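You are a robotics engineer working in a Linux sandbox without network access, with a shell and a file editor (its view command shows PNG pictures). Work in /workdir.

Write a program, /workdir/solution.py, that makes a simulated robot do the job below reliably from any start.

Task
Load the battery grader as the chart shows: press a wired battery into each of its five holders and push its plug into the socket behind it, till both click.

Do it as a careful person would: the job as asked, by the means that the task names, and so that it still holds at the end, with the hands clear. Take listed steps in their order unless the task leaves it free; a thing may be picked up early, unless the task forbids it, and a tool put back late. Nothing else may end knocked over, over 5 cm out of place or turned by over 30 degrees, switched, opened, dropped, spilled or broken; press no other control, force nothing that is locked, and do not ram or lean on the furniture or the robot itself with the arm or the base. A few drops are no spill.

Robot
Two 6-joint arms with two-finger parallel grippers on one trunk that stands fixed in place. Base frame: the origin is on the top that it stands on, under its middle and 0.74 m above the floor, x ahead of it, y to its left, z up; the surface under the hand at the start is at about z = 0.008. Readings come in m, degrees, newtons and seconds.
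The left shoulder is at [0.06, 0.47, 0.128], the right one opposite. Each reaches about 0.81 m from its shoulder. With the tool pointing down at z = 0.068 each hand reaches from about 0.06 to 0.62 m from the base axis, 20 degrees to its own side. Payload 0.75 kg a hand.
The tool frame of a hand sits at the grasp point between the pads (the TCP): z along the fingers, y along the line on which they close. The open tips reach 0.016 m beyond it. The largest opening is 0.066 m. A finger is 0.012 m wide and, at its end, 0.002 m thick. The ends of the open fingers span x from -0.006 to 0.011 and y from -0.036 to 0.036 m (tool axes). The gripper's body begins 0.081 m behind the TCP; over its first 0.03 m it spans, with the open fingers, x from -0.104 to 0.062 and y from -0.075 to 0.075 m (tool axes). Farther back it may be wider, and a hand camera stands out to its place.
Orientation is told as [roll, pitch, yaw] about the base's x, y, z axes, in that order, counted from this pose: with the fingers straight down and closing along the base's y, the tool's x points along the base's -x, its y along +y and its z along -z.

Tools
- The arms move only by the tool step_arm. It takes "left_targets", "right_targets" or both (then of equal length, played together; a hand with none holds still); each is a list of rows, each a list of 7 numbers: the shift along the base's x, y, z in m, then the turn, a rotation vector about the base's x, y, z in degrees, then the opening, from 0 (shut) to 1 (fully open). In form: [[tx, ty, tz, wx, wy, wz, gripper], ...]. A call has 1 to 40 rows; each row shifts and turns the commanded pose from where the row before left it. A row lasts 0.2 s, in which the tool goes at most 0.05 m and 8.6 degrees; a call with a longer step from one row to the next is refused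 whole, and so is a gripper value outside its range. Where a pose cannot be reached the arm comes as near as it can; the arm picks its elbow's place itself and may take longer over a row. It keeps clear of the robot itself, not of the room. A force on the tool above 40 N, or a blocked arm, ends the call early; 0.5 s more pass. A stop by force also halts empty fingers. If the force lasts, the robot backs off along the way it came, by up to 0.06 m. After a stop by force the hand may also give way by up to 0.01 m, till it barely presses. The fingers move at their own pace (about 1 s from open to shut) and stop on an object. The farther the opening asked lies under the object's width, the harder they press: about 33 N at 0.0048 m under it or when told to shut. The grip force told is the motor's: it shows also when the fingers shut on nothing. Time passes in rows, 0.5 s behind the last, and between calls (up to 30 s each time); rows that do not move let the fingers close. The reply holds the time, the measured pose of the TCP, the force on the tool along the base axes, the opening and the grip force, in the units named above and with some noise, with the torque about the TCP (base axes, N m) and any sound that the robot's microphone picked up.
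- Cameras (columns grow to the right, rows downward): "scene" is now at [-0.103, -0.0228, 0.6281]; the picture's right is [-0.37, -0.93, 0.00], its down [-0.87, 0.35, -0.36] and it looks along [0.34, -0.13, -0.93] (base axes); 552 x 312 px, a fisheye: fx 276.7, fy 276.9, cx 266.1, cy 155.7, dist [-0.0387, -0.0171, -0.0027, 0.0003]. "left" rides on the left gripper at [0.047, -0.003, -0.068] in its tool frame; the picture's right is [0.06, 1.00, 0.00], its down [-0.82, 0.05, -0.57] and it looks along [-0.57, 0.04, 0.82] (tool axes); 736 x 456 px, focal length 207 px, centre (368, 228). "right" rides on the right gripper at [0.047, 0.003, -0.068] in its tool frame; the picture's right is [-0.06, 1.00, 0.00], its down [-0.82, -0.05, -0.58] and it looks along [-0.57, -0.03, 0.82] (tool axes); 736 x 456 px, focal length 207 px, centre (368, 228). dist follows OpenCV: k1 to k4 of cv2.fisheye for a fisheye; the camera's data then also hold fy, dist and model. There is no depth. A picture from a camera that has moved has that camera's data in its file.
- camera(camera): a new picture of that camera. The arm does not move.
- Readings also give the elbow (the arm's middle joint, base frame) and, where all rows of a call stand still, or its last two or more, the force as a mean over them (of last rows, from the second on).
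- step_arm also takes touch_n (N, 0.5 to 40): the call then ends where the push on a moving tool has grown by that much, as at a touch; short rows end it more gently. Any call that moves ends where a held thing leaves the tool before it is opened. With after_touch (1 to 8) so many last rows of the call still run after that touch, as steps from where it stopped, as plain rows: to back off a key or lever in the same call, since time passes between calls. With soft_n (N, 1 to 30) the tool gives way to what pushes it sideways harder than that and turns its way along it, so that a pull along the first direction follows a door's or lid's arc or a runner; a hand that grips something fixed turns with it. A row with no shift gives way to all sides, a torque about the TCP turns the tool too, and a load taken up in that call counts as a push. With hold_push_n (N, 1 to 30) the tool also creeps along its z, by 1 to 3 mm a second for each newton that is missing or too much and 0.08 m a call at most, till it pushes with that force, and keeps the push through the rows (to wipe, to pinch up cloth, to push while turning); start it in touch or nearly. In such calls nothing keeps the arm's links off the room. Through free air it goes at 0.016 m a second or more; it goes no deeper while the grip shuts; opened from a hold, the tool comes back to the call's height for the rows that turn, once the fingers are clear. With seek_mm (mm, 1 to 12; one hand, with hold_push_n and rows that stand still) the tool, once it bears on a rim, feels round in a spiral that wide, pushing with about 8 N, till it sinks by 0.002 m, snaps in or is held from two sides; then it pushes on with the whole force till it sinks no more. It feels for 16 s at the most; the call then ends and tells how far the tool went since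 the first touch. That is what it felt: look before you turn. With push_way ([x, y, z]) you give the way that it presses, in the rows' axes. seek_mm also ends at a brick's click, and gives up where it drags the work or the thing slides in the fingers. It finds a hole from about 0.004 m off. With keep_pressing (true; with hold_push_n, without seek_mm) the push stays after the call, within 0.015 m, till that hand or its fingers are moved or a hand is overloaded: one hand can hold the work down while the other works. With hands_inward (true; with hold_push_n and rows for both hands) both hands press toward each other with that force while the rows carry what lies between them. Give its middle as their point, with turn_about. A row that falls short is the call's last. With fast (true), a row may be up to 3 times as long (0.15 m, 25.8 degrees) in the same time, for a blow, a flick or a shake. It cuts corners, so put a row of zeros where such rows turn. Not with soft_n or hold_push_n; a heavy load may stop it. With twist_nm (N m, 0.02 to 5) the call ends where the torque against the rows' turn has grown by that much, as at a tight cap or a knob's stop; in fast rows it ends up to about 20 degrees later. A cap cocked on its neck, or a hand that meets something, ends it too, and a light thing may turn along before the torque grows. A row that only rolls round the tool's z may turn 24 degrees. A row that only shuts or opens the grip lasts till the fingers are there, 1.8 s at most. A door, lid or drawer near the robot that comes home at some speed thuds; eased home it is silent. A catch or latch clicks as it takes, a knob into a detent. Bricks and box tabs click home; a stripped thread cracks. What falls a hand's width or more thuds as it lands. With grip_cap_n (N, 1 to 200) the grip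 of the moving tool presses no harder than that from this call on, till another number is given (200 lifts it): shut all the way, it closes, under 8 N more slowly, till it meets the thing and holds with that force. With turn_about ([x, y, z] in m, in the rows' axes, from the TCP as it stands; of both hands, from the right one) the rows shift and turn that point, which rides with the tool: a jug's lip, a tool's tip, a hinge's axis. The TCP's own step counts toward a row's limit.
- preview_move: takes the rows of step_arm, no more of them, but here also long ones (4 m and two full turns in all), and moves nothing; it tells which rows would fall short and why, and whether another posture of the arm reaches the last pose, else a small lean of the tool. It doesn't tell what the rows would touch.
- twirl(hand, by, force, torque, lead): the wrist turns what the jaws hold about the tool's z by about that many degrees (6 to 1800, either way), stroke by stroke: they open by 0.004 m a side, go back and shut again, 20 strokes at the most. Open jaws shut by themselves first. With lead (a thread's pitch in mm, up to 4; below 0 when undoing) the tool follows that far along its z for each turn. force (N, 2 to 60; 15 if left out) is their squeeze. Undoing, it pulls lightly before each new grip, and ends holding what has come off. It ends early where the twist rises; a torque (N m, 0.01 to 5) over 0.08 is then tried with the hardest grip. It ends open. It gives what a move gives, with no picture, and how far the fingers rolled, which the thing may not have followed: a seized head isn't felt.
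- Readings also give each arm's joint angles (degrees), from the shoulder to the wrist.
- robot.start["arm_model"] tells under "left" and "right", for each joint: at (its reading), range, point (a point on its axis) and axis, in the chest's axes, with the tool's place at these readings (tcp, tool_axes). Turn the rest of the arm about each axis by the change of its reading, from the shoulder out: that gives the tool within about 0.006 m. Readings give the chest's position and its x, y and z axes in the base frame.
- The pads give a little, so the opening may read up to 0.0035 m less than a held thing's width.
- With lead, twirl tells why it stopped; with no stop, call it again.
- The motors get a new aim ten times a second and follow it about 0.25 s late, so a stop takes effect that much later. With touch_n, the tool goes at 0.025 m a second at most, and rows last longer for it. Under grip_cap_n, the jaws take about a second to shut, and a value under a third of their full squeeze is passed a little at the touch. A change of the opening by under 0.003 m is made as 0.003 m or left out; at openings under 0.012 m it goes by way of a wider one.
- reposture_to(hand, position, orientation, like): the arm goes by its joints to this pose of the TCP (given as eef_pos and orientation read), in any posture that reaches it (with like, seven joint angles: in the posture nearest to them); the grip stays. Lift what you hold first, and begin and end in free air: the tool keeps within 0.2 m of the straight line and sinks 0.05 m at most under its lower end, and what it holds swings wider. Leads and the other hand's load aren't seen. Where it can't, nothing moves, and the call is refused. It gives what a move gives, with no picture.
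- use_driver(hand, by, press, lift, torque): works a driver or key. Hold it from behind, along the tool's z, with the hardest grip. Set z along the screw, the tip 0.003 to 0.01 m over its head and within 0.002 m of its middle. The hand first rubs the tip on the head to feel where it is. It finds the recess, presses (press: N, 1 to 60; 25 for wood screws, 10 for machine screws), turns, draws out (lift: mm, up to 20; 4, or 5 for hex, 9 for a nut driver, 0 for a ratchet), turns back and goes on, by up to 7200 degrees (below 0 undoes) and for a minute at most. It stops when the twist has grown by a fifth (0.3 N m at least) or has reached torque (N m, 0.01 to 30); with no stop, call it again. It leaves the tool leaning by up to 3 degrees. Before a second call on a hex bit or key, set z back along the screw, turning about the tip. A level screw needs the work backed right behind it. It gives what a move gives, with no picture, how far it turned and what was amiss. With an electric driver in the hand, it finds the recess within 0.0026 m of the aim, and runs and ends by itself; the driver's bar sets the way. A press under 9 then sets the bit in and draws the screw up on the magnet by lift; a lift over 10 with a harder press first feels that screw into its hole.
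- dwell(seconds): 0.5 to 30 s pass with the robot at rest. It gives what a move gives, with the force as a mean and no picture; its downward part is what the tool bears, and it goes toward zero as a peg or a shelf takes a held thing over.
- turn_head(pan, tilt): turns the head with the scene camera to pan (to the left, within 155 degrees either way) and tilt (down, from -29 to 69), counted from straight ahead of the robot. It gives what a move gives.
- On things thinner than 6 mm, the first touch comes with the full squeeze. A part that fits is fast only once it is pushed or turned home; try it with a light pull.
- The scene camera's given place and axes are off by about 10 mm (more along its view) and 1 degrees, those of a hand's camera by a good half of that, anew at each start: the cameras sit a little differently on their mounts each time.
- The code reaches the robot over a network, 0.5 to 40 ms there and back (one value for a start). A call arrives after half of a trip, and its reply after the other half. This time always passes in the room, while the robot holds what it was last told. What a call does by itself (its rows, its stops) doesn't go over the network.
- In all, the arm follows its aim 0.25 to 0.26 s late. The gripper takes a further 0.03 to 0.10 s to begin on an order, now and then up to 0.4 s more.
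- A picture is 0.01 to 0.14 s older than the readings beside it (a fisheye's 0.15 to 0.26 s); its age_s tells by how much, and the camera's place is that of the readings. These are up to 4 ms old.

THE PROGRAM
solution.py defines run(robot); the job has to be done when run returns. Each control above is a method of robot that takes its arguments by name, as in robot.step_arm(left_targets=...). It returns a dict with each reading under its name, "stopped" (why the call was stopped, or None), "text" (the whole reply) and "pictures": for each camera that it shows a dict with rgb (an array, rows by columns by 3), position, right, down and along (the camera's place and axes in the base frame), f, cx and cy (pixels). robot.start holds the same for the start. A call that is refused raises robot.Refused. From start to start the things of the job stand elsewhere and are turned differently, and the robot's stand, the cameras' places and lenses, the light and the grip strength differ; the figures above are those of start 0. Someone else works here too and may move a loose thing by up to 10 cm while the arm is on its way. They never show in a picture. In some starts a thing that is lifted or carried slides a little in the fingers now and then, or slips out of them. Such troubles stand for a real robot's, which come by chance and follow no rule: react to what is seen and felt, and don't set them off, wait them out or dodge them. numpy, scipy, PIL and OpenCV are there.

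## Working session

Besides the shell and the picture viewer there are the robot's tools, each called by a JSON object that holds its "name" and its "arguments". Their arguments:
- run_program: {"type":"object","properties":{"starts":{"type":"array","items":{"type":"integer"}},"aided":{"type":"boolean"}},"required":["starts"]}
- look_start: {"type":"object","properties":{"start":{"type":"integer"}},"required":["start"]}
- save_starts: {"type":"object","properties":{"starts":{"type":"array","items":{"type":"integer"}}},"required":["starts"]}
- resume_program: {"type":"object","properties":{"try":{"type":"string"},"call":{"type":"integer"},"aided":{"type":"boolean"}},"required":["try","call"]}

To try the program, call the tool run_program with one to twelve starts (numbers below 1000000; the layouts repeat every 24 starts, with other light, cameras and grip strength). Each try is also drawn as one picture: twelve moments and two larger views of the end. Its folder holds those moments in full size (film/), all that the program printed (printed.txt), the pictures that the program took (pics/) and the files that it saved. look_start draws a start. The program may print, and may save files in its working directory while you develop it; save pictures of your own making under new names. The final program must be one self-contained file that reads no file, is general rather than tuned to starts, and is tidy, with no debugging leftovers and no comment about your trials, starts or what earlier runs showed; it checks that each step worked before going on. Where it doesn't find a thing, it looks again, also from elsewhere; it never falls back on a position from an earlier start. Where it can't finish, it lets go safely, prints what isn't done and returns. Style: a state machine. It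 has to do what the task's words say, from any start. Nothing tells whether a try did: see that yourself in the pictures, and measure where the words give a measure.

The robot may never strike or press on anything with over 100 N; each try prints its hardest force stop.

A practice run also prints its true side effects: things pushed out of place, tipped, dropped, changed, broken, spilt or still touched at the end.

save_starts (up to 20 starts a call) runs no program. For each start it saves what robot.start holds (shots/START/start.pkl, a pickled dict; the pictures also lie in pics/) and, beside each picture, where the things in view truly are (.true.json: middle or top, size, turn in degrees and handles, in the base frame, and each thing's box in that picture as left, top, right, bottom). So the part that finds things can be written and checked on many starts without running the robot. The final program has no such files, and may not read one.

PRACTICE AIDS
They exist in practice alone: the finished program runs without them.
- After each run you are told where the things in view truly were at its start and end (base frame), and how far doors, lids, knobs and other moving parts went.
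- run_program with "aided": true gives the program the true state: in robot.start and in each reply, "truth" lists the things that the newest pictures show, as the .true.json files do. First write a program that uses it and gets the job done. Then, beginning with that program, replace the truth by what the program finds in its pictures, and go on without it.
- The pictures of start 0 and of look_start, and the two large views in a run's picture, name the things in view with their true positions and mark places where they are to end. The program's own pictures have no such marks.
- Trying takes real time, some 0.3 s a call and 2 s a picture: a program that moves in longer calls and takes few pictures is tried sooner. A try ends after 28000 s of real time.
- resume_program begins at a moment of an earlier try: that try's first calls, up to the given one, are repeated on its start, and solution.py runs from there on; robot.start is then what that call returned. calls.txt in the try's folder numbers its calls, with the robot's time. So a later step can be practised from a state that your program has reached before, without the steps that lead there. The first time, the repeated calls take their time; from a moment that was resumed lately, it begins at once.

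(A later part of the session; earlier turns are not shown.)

```bash
cd /workdir && cat src/a_head.py src/c_arm.py
```

```text
"""Load the battery grader: a battery into each holder, its plug into the socket behind.

Lengths are in metres and angles in radians unless a name says otherwise. "World" is the
grader's frame: its origin lies on the bench under the middle holder, x points to the sockets.
"""
import re
from collections import Counter
from enum import Enum
from itertools import product

import cv2
import numpy as np
from scipy import ndimage
from scipy.spatial.transform import Rotation

DEG = np.pi / 180
MM = 0.001
AHEAD, DOWN = np.array([1.0, 0, 0]), np.array([0, 0, -1.0])
GRID = np.indices((5, 5, 5)).reshape(3, -1).T - 2.0

# The grader.
CHANNEL_Y = 0.066 * np.arange(2, -3, -1)
GRADER_X, GRADER_HALF_Y = (-0.057, 0.205), 0.179
PLATE_Z = 0.008
HOLDER_HALF = (0.0378, 0.0138)
HOLDER_Z = 0.011
PANEL_X = 0.1247
SOCKET_Z = 0.0335
TOP_Z = 0.059
MARK_HALF = (0.01365, 0.0101)
HOLE_HALF = (0.0048, 0.0029)

# A wired battery. The x axes of battery and plug point away from the battery's free end.
CELL_HALF = 0.0325
CELL_R = 0.009
LEAD_LENGTH = 0.144
PLUG_BODY = np.array([(0, -6, -4), (17, 6, 4)]) * MM
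PLUG_NOSE = np.array([(17, -4.3, -2.4), (24, 4.3, 2.4)]) * MM
NOSE_TIP = PLUG_NOSE[1] * (1, 0, 0)
ROOT_Z = 0.5 * MM

# The gripper, in the tool frame: the middle of the fingers' end edges, their largest opening,
# sections through a finger (z, least and greatest x, thickness), and corners of the body.
TIP = np.array([0.0035, 0.0, 0.016])
FULL_OPENING = 0.066
FINGER_SECTIONS = np.array([(16, -1.4, 8.5, 2), (-50, -27, 27, 29), (-81, -20, 20, 28)]) * MM
BODY_CORNERS = np.array([(30, 80, -78), (-30, 80, -78), (30, 80, -110), (62, 15, -58), (-104, 25, -85), (-104, 25, -130)]) * MM


# ---------------------------------------------------------------------------- geometry

def rot(vector):
    """Rotation matrix of a rotation vector."""
    return cv2.Rodrigues(np.asarray(vector, float))[0]


def rotvec(matrix):
    return Rotation.from_matrix(matrix[:3, :3]).as_rotvec()


def pose(turn=None, place=(0, 0, 0)):
    out = np.eye(4)
    if turn is not None:
        out[:3, :3] = turn
    out[:3, 3] = place
    return out


def inv(frame):
    return pose(frame[:3, :3].T, -frame[:3, :3].T @ frame[:3, 3])


def apply(frame, points):
    return np.asarray(points, float) @ frame[:3, :3].T + frame[:3, 3]


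def shifted(frame, x=0.0, y=0.0, z=0.0):
    return pose(frame[:3, :3], frame[:3, 3] + (x, y, z))


def nudged(frame, step):
    """The frame turned about its origin by step[:3] and shifted by step[3:], in outer axes."""
    return pose(rot(step[:3]) @ frame[:3, :3], frame[:3, 3] + step[3:])


def between(start, end):
    """The step that nudges start into end."""
    return np.r_[rotvec(end[:3, :3] @ start[:3, :3].T), end[:3, 3] - start[:3, 3]]


def flat_pose(place, yaw):
    return pose(rot((0, 0, yaw)), place)


def pointing(place, way):
    """The pose at place whose x axis runs along way, and whose y axis is level."""
    side = unit(np.cross((0, 0, 1), way))
    return pose(np.stack([unit(way), side, np.cross(unit(way), side)], axis=1), place)


def pitched(frame, angle):
    """The frame with its x axis raised by that angle."""
    return frame @ pose(rot((0, -angle, 0)))


def rolled(frame, angle):
    return frame @ pose(rot((angle, 0, 0)))


def reversed_pose(frame):
    return frame @ flat_pose((0, 0, 0), np.pi)


def heading(frame):
    return np.arctan2(frame[1, 0], frame[0, 0])


def wrap(angle):
    return (angle + np.pi) % (2 * np.pi) - np.pi


def unit(vectors):
    return vectors / np.maximum(np.linalg.norm(vectors, axis=-1, keepdims=True), 1e-12)


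def tip_pose(place, yaw=0.0, tilt=0.0, roll=0.0):
    """Tool pose with the fingertips at place, facing along yaw, the fingers tilted forward."""
    turn = rot((0, 0, yaw)) @ rot((roll, 0, 0)) @ rot((0, -tilt, 0)) @ np.diag([-1.0, 1.0, -1.0])
    return pose(turn, np.asarray(place, float) - turn @ TIP)


def tool_angles(tool):
    """Yaw, tilt and roll of a tool pose, as tip_pose takes them."""
    yaw, roll, pitch = Rotation.from_matrix(tool[:3, :3] * (-1, 1, -1)).as_euler("ZXY")
    return np.array([yaw, -pitch, roll])


def drawn_back(tool, gap):
    return tool @ pose(None, (0, 0, -gap))


def distance(a, b):
    """How far apart two poses are, seen from above."""
    return np.linalg.norm(a[:2, 3] - b[:2, 3])


def seat_pose(channel):
    """The pose of a battery that is home."""
    return flat_pose((0, CHANNEL_Y[channel], HOLDER_Z + CELL_R), 0)


def socket_pose(channel):
    """The pose of a plug that is home."""
    return flat_pose((PANEL_X - PLUG_BODY[1, 0], CHANNEL_Y[channel], SOCKET_Z), 0)


def ground(points, margin=0.0):
    """The height of the bench or of the loaded grader under world points, its parts grown by a margin."""
    x, y = points[..., 0], np.abs(points[..., 1])
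    grader = (x > GRADER_X[0] - margin) & (x < GRADER_X[1] + margin) & (y < GRADER_HALF_Y + margin)
    holder = (np.abs(x) < HOLDER_HALF[0] + margin) & (np.abs(y[..., None] - CHANNEL_Y).min(axis=-1) < HOLDER_HALF[1] + margin)
    return grader * np.select([x > PANEL_X - margin, holder], [TOP_Z, HOLDER_Z + 2 * CELL_R], PLATE_Z)


def sinking(points):
    """How deep the lowest of some points of a thing lies in the bench or the grader."""
    return np.maximum(np.max(ground(points, -5 * MM) - points[..., 2], axis=-1), 0)


def is_clear(tool, opening):
    """Whether the gripper keeps off the bench and the grader."""
    rings = np.array([[(x, opening / 2 + y, z) for x in (low, high) for y in (0, thick)] for z, low, high, thick in FINGER_SECTIONS])
    half = np.vstack([*np.linspace(rings[0], rings[1], 20), rings[2], BODY_CORNERS])
    points = apply(tool, np.vstack([half, half * (1, -1, 1)]))
    return bool(np.all(points[:, 2] > ground(points, 2.5 * MM) - 0.6 * MM))

# ---------------------------------------------------------------------------- arms

STIFFNESS = np.array([85.0, 240.0, 125.0, 65.0, 115.0, 30.0])  # of the joints, in N m per radian
BLOCKED_N = 16
CLICK = ("snap", "click")


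def sounds_in(reply):
    return re.findall(r"heard: (.*)", reply.get("text", ""))


class Chain:
    """The kinematics of an arm, in the base frame."""

    def __init__(self, model, chest):
        self.used = [i for i, (low, high) in enumerate(model["range"]) if high > low]
        self.axes = unit(np.array(model["axis"])[self.used]) @ chest[:3, :3].T
        self.points = apply(chest, np.array(model["point"])[self.used])
        self.zero = np.array(model["at"])[self.used] * DEG
        self.limits = np.array(model["range"])[self.used] * DEG
        turn = Rotation.from_matrix(np.array(model["tool_axes"]).T).as_matrix()
        self.tool = chest @ pose(turn, model["tcp"])
        self.shoulder = self.points[1]
        self.wrist = apply(inv(self.tool), self.points[4])
        self.length = np.linalg.norm(np.diff(self.points[[1, 2, 4]], axis=0), axis=1).sum()

    def forward(self, joints, point=None):
        """The tool's pose, and how each joint nudges it (or a point of it)."""
        frame, axes, points = np.eye(4), [], []
        for axis, place, angle in zip(self.axes, self.points, joints - self.zero):
            axes.append(frame[:3, :3] @ axis)
            points.append(apply(frame, place))
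            turn = rot(axis * angle)
            frame = frame @ pose(turn, place - turn @ place)
        frame = frame @ self.tool
        point = frame[:3, 3] if point is None else apply(frame, point)
        return frame, np.hstack([axes, np.cross(axes, point - np.array(points))]).T

    def inverse(self, target, joints):
        """The joint angles for a tool pose in the posture of `joints`, or None."""
        for _ in range(30):
            frame, jacobian = self.forward(joints)
            miss = between(frame, target)
            if np.abs(miss).max() < 2e-5:
                return joints
            step = np.linalg.solve(jacobian.T @ jacobian + 1e-6 * np.eye(6), jacobian.T @ miss)
            joints = joints + step / max(1, np.abs(step).max() / 0.4)
        return None

    def solve(self, target):
        """The joint angles for a tool pose in the arm's usual posture, or None."""
        if self.stretch(target) > 1:
            return None
        joints = self.zero.copy()
        was, goal = (apply(frame, self.wrist) - self.points[0] for frame in (self.tool, target))
        joints[0] += wrap(np.arctan2(goal[1], goal[0]) - np.arctan2(was[1], was[0])) * self.axes[0][2]
        frame, jacobian = self.forward(joints)
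        was, goal = frame[:, 1], target[:, 1]
        joints[5] += (np.arctan2(goal[1], goal[0]) - np.arctan2(was[1], was[0])) * np.sign(jacobian[2, 5])
        joints = self.inverse(target, wrap(joints))
        return None if joints is None else wrap(joints)

    def stretch(self, frame):
        """How much of the arm's length the tool pose takes."""
        return np.linalg.norm(apply(frame, self.wrist) - self.shoulder) / self.length

    def allows(self, joints, margin=3 * DEG):
        return bool(np.all((joints > self.limits[:, 0] + margin) & (joints < self.limits[:, 1] - margin)))


class Slack:
    """How far each joint rests behind its aim: its sag, plus or minus its friction. A Kalman filter."""

    def __init__(self):
        self.state = np.c_[np.zeros(6), (0.28, 0.6, 0.42, 0.2, 0.12, 0.15)] * DEG
        self.doubt = np.tile(np.diag(np.square((1.0 * DEG, 0.1 * DEG))), (6, 1, 1))

    def lead(self, way):
        return self.state[:, 0] + way * self.state[:, 1]

    def rest(self, joints, aims):
        """Where the joints come to rest for each of these aims, for a few likely frictions."""
        friction = self.state[:, 1] + np.array([-0.07, 0, 0.07])[:, None, None] * DEG
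        return np.clip(joints, aims - self.state[:, 0] - friction, aims - self.state[:, 0] + friction)

    def learn(self, lag, moved, travel):
        """Take in the lag after a move in free air; `travel` is the largest turn of a joint."""
        self.doubt += np.diag(np.square((0.02 * DEG + 0.05 * travel, 0.01 * DEG + 0.002 * min(travel, 0.4))))
        for joint, (sag, friction) in enumerate(self.state):
            stuck = abs(moved[joint]) < 0.025 * DEG
            slope = np.array([1, np.sign(lag[joint] - sag if stuck else moved[joint])])
            surprise = lag[joint] + stuck * slope[1] * 0.1 * DEG - slope @ (sag, friction)
            if stuck and surprise * slope[1] < 0:
                continue
            spread = self.doubt[joint] @ slope
            gain = spread / (slope @ spread + (0.12 * DEG) ** 2)
            self.state[joint] += gain * surprise
            self.doubt[joint] -= np.outer(gain, spread)
        self.state[:, 1] = np.clip(self.state[:, 1], 0.08 * DEG, 1.3 * DEG)


class Hand:
    """An arm with its gripper and camera, moved and read in the world frame.

    The readings are off by the joints' zero errors and by the camera's mount. These and the
    robot's place are estimated from every picture of the grader, by a Kalman filter.
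    """

    def __init__(self, robot, side):
        self.robot, self.side, self.reply = robot, side, robot.start
        start = robot.start
        chest = pose(Rotation.from_matrix(np.array(start["chest axes"]).T).as_matrix(), start["chest position"])
        self.chain = Chain(start["arm_model"][side], chest)
        self.command, self.opening = self.reading(), FULL_OPENING
        self.mount = inv(self.reading()) @ View(start["pictures"][side]).told
        self.stand = np.eye(4)
        self.zeros = np.zeros(6)
        self.trim = np.eye(4)
        self.doubt = np.diag(np.square(np.r_[np.array([0.5, 0.5, 0.6, 2.5, 2.5, 3.0]) * DEG,
                                             3 * DEG, 0.03, 0.03, 1 * MM, [0.5 * DEG] * 3]))
        self.slack = Slack()
        self.sounds = []
        self.misses = []

    # Readings.

    def value(self, name):
        return self.reply[f"{self.side}_{name}"]

    def reading(self):
        turn = Rotation.from_euler("xyz", self.value("orientation"), degrees=True).as_matrix()
        return pose(turn @ np.diag([-1.0, 1.0, -1.0]), self.value("eef_pos"))

    def joints(self):
        """The joint angles, to the finer steps of the tool's reading."""
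        coarse = np.array(self.value("joint angles"))[self.chain.used] * DEG
        frame, jacobian = self.chain.forward(coarse)
        weights = np.array([1 / (0.1 * DEG)] * 3 + [1 / (0.15 * MM)] * 3)
        rows = np.vstack([jacobian * weights[:, None], np.eye(6) / (0.1 * DEG)])
        miss = np.r_[between(frame, self.reading()) * weights, np.zeros(6)]
        return coarse + np.linalg.lstsq(rows, miss, rcond=None)[0]

    def heard(self, words):
        return any(word in sound for sound in self.sounds for word in words)

    def force(self):
        return self.stand[:3, :3] @ self.value("force")

    def tool(self):
        """Where the tool truly is."""
        return self.stand @ self.chain.forward(self.joints() + self.zeros)[0] @ self.trim

    def tip(self):
        return apply(self.tool(), TIP)

    def joints_for(self, target):
        """The joint readings at which the tool truly is at target, or None."""
        joints = self.chain.solve(inv(self.stand) @ target @ inv(self.trim))
        if joints is None or not self.chain.allows(joints - self.zeros):
            return None
        return joints - self.zeros

    def stretch(self, target):
        return self.chain.stretch(inv(self.stand) @ target @ inv(self.trim))

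    # Pictures.

    def look(self):
        reply = self.robot.camera(camera=self.side)
        self.sounds += sounds_in(reply)
        view = View(reply["pictures"][self.side])
        view.camera = self.tool() @ self.mount
        view.cover = finger_cover(view, self.mount, self.value("width"))
        return view

    def look_from(self, target):
        """A picture from a world pose, or from as near as the arm's length allows; None if it can't go."""
        toward = apply(self.stand, self.chain.shoulder) - apply(target, self.chain.wrist)
        excess = max(self.stretch(target) - 0.95, 0) * self.chain.length
        target = shifted(target, *(1.2 * excess * unit(toward * (1, 1, 0))))
        if not (self.reaches(target) and self.move(target)):
            return None
        view = self.look()
        self.find_grader(view)
        return view

    def find_mount(self, view):
        """Find the camera's place on the hand from the open fingers. True if that worked."""
        outline = finger_outline(self.value("width"))
        spread = [0.5 * DEG] * 3 + [0.008] * 3
        shifts = 0.007 * (np.indices((3, 3, 3)).reshape(3, -1).T - 1)
        fits = [Fit(view, outline, self.mount, pose(None, shift), spread, (16, 8, 4, 2, 2), TIP)
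                for shift in shifts]
        best = max(fits, key=lambda fit: fit.count)
        if best.count >= 46:
            self.mount = inv(best.pose) @ self.mount
        return best.count >= 46

    def find_grader(self, view, guess=None, reaches=(6, 3, 2)):
        """Correct the hand's pose by the grader in a picture. True if it was seen well enough."""
        camera = view.camera if guess is None else guess
        spread = np.r_[[1 * DEG] * 3, [3 * MM] * 3] * (1 if guess is None else 4)
        fit = Fit(view, grader_outline, camera, np.eye(4), spread, reaches, camera[:3, 3])
        self.last_fit = fit
        if fit.count < 25:
            return False
        view.camera = inv(fit.pose) @ camera
        self._learn(view.camera, np.linalg.inv(fit.information))
        return True

    def _learn(self, camera, noise):
        joints = self.joints()
        noise = noise + np.diag(np.square([0.25 * DEG] * 3 + [0.8 * MM] * 3))
        self.trim = np.eye(4)
        turn = self.stand[:3, :3]
        frame, jacobian = self.chain.forward(joints + self.zeros, self.mount[:3, 3])
        tool = self.stand @ frame
        expected = tool @ self.mount
        slopes = np.zeros((6, 13))
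        slopes[:, :6] = np.vstack([turn @ jacobian[:3], turn @ jacobian[3:]])
        slopes[:, 6] = np.r_[0, 0, 1, np.cross((0, 0, 1), expected[:3, 3] - self.stand[:3, 3])]
        slopes[3:, 7:10] = np.eye(3)
        lever = expected[:3, 3] - apply(tool, TIP)
        slopes[:, 10:] = np.vstack([tool[:3, :3], np.cross(tool[:3, :3].T, lever).T])
        gain = self.doubt @ slopes.T @ np.linalg.inv(slopes @ self.doubt @ slopes.T + noise)
        self.surprise = between(expected, camera)
        change = gain @ self.surprise
        self.doubt = self.doubt - gain @ slopes @ self.doubt
        self.zeros = self.zeros + change[:6]
        self.stand = nudged(self.stand, np.r_[0, 0, change[6:10]])
        self.mount = pose(rot(change[10:]), TIP - rot(change[10:]) @ TIP) @ self.mount
        self.trim = inv(self.tool()) @ camera @ inv(self.mount)

    # Moves.

    def grip_value(self):
        return float(np.clip(self.opening / FULL_OPENING, 0, 1))

    def rows(self, frames, pace):
        """Rows that take the commanded pose through frames, `pace` m a row at the most."""
        rows, last = [], self.command
        grip = self.grip_value()
        for frame in frames:
            step = between(last, frame)
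            count = int(np.ceil(max(1, np.linalg.norm(step[3:]) / pace, np.linalg.norm(step[:3]) / (8.4 * DEG))))
            rows += [[*map(float, step[3:] / count), *map(float, step[:3] / count / DEG), grip]] * count
            last = frame
        return rows

    def send(self, frames, pace=0.048, **options):
        """Command the tool through base frames. False if it was stopped or fell short."""
        rows = self.rows(frames, pace)
        for first in range(0, len(rows), 40):
            self.reply = self.robot.step_arm(**{f"{self.side}_targets": rows[first:first + 40]}, **options)
            self.sounds += sounds_in(self.reply)
            if self.reply["stopped"] or "out of reach" in self.reply["text"]:
                self.command = self.reading()
                return False
        self.command = frames[-1]
        return True

    def path(self, targets, pace):
        """Joint readings, a row apart, on straight lines through world poses; None if out of reach."""
        path, last = [], self.joints()
        for target in targets:
            joints = self.joints_for(target)
            if joints is None:
                return None
            frames = [self.chain.forward(last + t * (joints - last))[0] for t in np.linspace(0, 1, 5)]
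            turn = max(np.linalg.norm(between(a, b)[:3]) for a, b in zip(frames, frames[1:]))
            start, shift = frames[0][:3, 3], frames[-1][:3, 3] - frames[0][:3, 3]
            count = int(max(np.linalg.norm(shift) / pace, 4 * turn / (7 * DEG))) + 1
            for t in np.arange(1, count + 1) / count:
                curved = last + t * (joints - last)
                straight = self.chain.inverse(pose(self.chain.forward(curved)[0][:3, :3], start + t * shift), curved)
                path.append(curved if straight is None else straight)
            last = joints
        return path

    def can_link(self, targets):
        """Whether the joints lead through these world poses without a flip."""
        last = None
        for target in targets:
            joints = self.joints_for(target) if self.stretch(target) < 0.965 else None
            if joints is None or joints[4] < 15 * DEG or last is not None and np.abs(joints - last).max() > 150 * DEG:
                return False
            last = joints
        return True

    def reaches(self, *targets):
        """Whether the arm can go through these world poses from where it is."""
        path = self.path(targets, 0.1) if max(map(self.stretch, targets)) < 0.97 else None
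        if path is None:
            return False
        keep = np.unique(np.linspace(len(path) - 1, 0, 36).round().astype(int))
        frames = [self.command] + [self.chain.forward(path[i])[0] for i in keep]
        steps = [between(a, b) for a, b in zip(frames, frames[1:])]
        rows = [[*map(float, step[3:]), *map(float, step[:3] / DEG), self.grip_value()] for step in steps]
        try:
            return "every row is in reach" in self.robot.preview_move(**{f"{self.side}_targets": rows})["text"]
        except self.robot.Refused:
            return False

    def follow(self, path, **options):
        """Take the joints along a path, leading each by its lag, and come to rest."""
        before = last = self.joints()
        frames, way = [], np.zeros(6)
        for joints in path:
            way = np.where(np.abs(joints - last) > 0.02 * DEG, np.sign(joints - last), way)
            aim = joints + self.slack.lead(way)
            frames.append(self.chain.forward(aim)[0])
            last = joints
        if not self.send(frames + frames[-1:] * (1 if len(path) == 1 else 2), **options):
            return False
        return self._came_to_rest(aim, before, way if len(path) > 1 else None)

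    def _came_to_rest(self, aim, before, way=None):
        """Learn from the lag that a move has left. False if something is in the hand's way."""
        if np.linalg.norm(self.force()) > BLOCKED_N:
            return False
        now = self.joints()
        self.slack.learn(aim - now, now - before if way is None else way, np.abs(now - before).max())
        return True

    def move(self, *targets, pace=0.04, **options):
        """Take the tool through world poses in free air. False if that didn't work."""
        path = self.path(targets, pace)
        return path is not None and self.follow(path, **options)

    def off_line(self, target, point, way):
        """How far a point of the tool is short of a world pose, and how it misses the line that leads there."""
        miss = apply(target, point) - apply(self.tool(), point)
        return miss @ way, miss - (miss @ way) * way

    def stepped(self, command, step):
        return shifted(command, *(self.stand[:3, :3].T @ step))

    def approach(self, target, point, way, run_up):
        """Bring a point of the tool to a world pose along a straight line. False if that didn't work.

        The run-up takes up the joints' friction, and the small steps after it turn no joint back.
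        """
        for _ in range(3):
            if not all(self.move(shifted(target, *(-back * way)), pace=0.015) for back in (run_up + 0.008, run_up)):
                return False
            for _ in range(12):
                short, aside = self.off_line(target, point, way)
                size = np.linalg.norm(aside)
                if short < 0.8 * MM:
                    break
                step = min(short, 2 * MM) * way + (size / 2 if size < 1.5 * MM else min(size, 2 * MM)) * unit(aside)
                if not self.send([self.stepped(self.command, step)] * 2):
                    return False
            if short < 2 * MM and size < 1.2 * MM:
                return True
        return short < 2 * MM and size < 2.5 * MM

    def press(self, target, point, way, forces, stay=False):
        """Push a point of the tool along `way` to a world pose, with one force after the other. True at a click.

        The arm is far softer in some directions than in others. So it aims only a little ahead,
        and the force comes from leading each joint by the torque that it has to give.
        """
        command, aimed = self.command, self.off_line(target, point, way)[0]
        self.sounds.clear()
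        for force in forces:
            short, aside = self.off_line(target, point, way)
            step = aimed - np.clip(short - 1.5 * MM, 0, max(aimed, 0))
            command, aimed = self.stepped(command, step * way + 0.4 * aside * (force @ way < 2)), aimed - step
            joints = self.joints()
            aim = self.chain.inverse(command, joints)
            torques = self.chain.forward(joints, point)[1][3:].T @ self.stand[:3, :3].T @ force
            if aim is None or not self.send([self.chain.forward(aim + torques / STIFFNESS)[0]] * 2):
                break
            TRAIL.append('%d:(%.1f %.1f %.1f|%.0f)'%(force@way,*((apply(self.tool(), point) - apply(target, point))/MM),-self.force()@way))
            if self.heard(CLICK):
                break
        if not stay:
            self.relax()
        return self.heard(CLICK)

    def relax(self):
        """Stop pushing, and stay."""
        self.send([self.chain.forward(self.joints() + self.slack.lead(0))[0]] * 2, 0.015)

    def creep(self, target, weights=(1, 1, 1)):
        """Bring the fingertips closer to those of a world pose by a pure shift, which jitters least."""
        before = self.joints()
        aim = self.chain.inverse(self.command, before)
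        slopes = self.stand[:3, :3] @ self.chain.forward(before, TIP)[1].reshape(2, 3, 6)
        per_shift = np.linalg.inv(self.chain.forward(before)[1])[:, 3:]
        turn = between(self.tool(), target)[:3]
        miss = apply(target, TIP) - self.tip()
        shift = self.stand[:3, :3].T @ miss
        for size in (4 * MM, 1.5 * MM, 0.5 * MM, 0.15 * MM):
            shifts = shift + size * GRID
            moved = self.slack.rest(before, aim + shifts @ per_shift.T) - before
            cost = (np.sum(((moved @ slopes[1].T - miss) * weights) ** 2, axis=-1)
                    + np.sum((0.03 * (moved @ slopes[0].T - turn)) ** 2, axis=-1)).mean(axis=0)
            shift = shifts[np.argmin(cost)]
        return self.send([shifted(self.command, *shift)] * 2) and self._came_to_rest(aim + per_shift @ shift, before)

    def settle(self, target, tolerance=0.6 * MM, tries=6):
        """Move to a world pose and correct until the fingertips are there. False if they aren't near."""
        miss = np.inf
        for _ in range(tries):
            if not (self.creep(target) if miss < 3 * MM else self.move(target, pace=0.015)):
                return False
            miss = np.linalg.norm(self.tip() - apply(target, TIP))
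            self.misses.append(miss)
            if miss < tolerance:
                break
        return miss < 3 * tolerance

    def grip(self, opening, **options):
        self.opening = opening
        self.send([self.command], **options)
        return self.value("width")
```

```bash
cd /workdir && sed -n 255,365p src/e_job.py
```

```text
                raise Setback(f"the {hand.side} camera does not find the grader")
            for place, yaw, tilt in (((0.02, 0.12, 0.08), -0.5, 0.3), ((0, 0.10, 0.06), 0, 0), ((0.06, 0.08, 0.06), 0, 0.6)):
                if hand.move(tip_pose(np.multiply(place, (1, side, 1)), side * yaw, tilt)):
                    hand.find_grader(hand.look(), reaches=(12, 6, 3, 2))
        return State.PLAN

    def plan(self):
        """Batteries come first, then the plugs of curled leads, then the others; what has failed often waits."""
        self.held = None
        unplugged = [channel for channel in CHANNELS if channel in self.seated and channel not in self.plugged]
        goals = ["battery"] * (len(self.seated) < len(CHANNELS))
        goals += sorted(unplugged, key=lambda channel: not self.seated[channel].curled())
        goals = [goal for goal in goals if self.failures[goal] < TRIES * (2 if goal == "battery" else 1)]
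        if not goals:
            return State.CHECK
        self.goal = min(goals, key=lambda goal: self.failures[goal] // (TRIES if goal == "battery" else 2))
        return State.SURVEY if self.goal == "battery" else State.FIND_PLUG

    # The batteries.

    def survey(self):
        """Find the loose batteries; what is known of one that has not moved is kept."""
        for hand in self.hands.values():
            self.park(hand)
        spots = []
        for pan in (0, 35, -35):
            if len(spots) + len(self.seated) < len(CHANNELS):
                view = self.scene(pan)
                view.camera = self.scene_fix @ view.told
                spots += self.new_spots(view, spots)
        for side, x, y in [(side, x, y) for side in SIDES for x in (-0.1, 0.1) for y in (0.1, 0.35)]:
            if not spots or self.failures["battery"] > 2 and len(spots) + len(self.seated) < len(CHANNELS):
                self.take(self.hands[side])
                for view in self.look_at((x, SIDES[side] * y), ((0, 0, 0.22, 0, 0),)):
                    spots += self.new_spots(view, spots)
        need(spots, "no loose battery is in sight")
        self.loose = [next((known for known in self.loose if distance(known.spot, spot) < 0.005
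                            and abs(known.spot[:3, 0] @ spot[:3, 0]) > 0.99), Battery(spot)) for spot in spots]
        return State.INSPECT

    def inspect(self):
        """Find each new battery's pose, the end from which its lead leaves, and the lead."""
        for battery in sorted(self.loose, key=lambda battery: battery.spot[1, 3]):
            if battery.inspected:
                continue
            self.take(self.hands[battery.side])
            heights = (CELL_R, 0.025, TOP_Z + CELL_R) if ground(battery.spot[:3, 3], 0.04) else (CELL_R,)
            views = self.look_at(battery.spot[:3, 3], HIGH + STEEP)
            cells = (self.see_cell(view, battery.spot, 0.05, heights) for view in views[::-1])
            cell = next((cell for cell in cells if cell is not None), None)
            if cell is None:
                continue
            ends = cell, reversed_pose(cell)
            odds = [root_odds(views, end) for end in ends]
            note("cell", pp(cell), np.round(odds, 2))
            if max(odds) > max(min(odds), 0) + 0.15:
                battery.pose, battery.views = ends[np.argmax(odds)], views
                battery.lead, score = self.follow_lead(views, battery.pose)[0]
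                battery.inspected = score > 0.15
                keep("table", battery.pose, views)
        return State.CHOOSE

    def holder_for_curled(self, battery, free):
        """The holder within reach from which a curled lead puts its plug on the most open ground."""
        def cost(channel):
            place = apply(seat_pose(channel), battery.tail())
            crowd = sum(ground(place, margin) > PLATE_Z for margin in (0.01, 0.02, 0.03, 0.04, 0.05))
            stretch = self.hands[battery.side].stretch(seat_pose(channel) @ tip_pose((0, 0, 0), 0, 15 * DEG))
            return crowd + stretch + 100 * max(stretch - 1, 0) + 3 * self.failures["holder", channel]
        return min(free, key=cost)

    def troubles_at(self, battery):
        return sum(distance(battery.pose, spot) < 0.02 for spot in self.bad_spots)

    def choose(self):
        """Choose the next battery and its holder: from the top down, from the middle out, curled leads last."""
        known = [battery for battery in self.loose if battery.lead is not None]
        if not known:
            self.loose = []
            raise Setback("no loose battery and its lead can be made out")
        battery = min(known, key=lambda one: (self.troubles_at(one), sum(one.lies_under(two) for two in known if two is not one),
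                                              one.curled(), abs(one.pose[1, 3])))
        free = [channel for channel in range(len(CHANNELS)) if channel not in self.seated]
        for other in known:
            if other is not battery and other.curled() and len(free) > 1:
                free.remove(self.holder_for_curled(other, free))
        mates = sum(other.side == battery.side and not other.curled() for other in known)
        inward = free[::SIDES[battery.side]]
        nearest = inward[:mates][::-1] + inward[mates:]
        self.channel = (self.holder_for_curled(battery, free) if battery.curled()
                        else min(nearest, key=lambda channel: self.failures["holder", channel] // 2))
        self.battery = battery
        self.loose.remove(battery)
        self.take(self.hands[battery.side])
        note("chose", pp(battery.pose), battery.tail().round(3), "->", self.channel, [(i, j) for i, a in enumerate(known) for j, b in enumerate(known) if a is not b and a.lies_under(b)])
        self.bad_spots.append(battery.pose)
        tries = self.troubles_at(battery)
        return State.FETCH if tries % 3 == 0 or battery.tucked() and tries < 3 else State.PICK_CELL

    def open_strip(self):
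        """The near end of a strip of bench beside the grader that is clear of the other batteries."""
        hand = self.hand
        others = [apply(other.spot, np.outer((-1, 0, 1), CELL_HALF * AHEAD)) for other in self.loose]
        others = np.vstack([[(9, 9, 9)]] + others + [other.lead for other in self.loose if other.lead is not None])
        x = apply(hand.stand, (0.24, 0, 0))[0]
        near = others[np.abs(others[:, 0] - x - 0.13) < 0.17, 1]
        lanes = SIDES[hand.side] * np.arange(0.26, 0.42, 0.02)
        return x, max(lanes, key=lambda y: np.min(np.abs(near - y), initial=0.05))

    def pinch_lead(self, hands, views, lead, routes, twist=0.0):
        """Pinch a lead as near to its plug as there is room and reach, and give a route to carry it along."""
```

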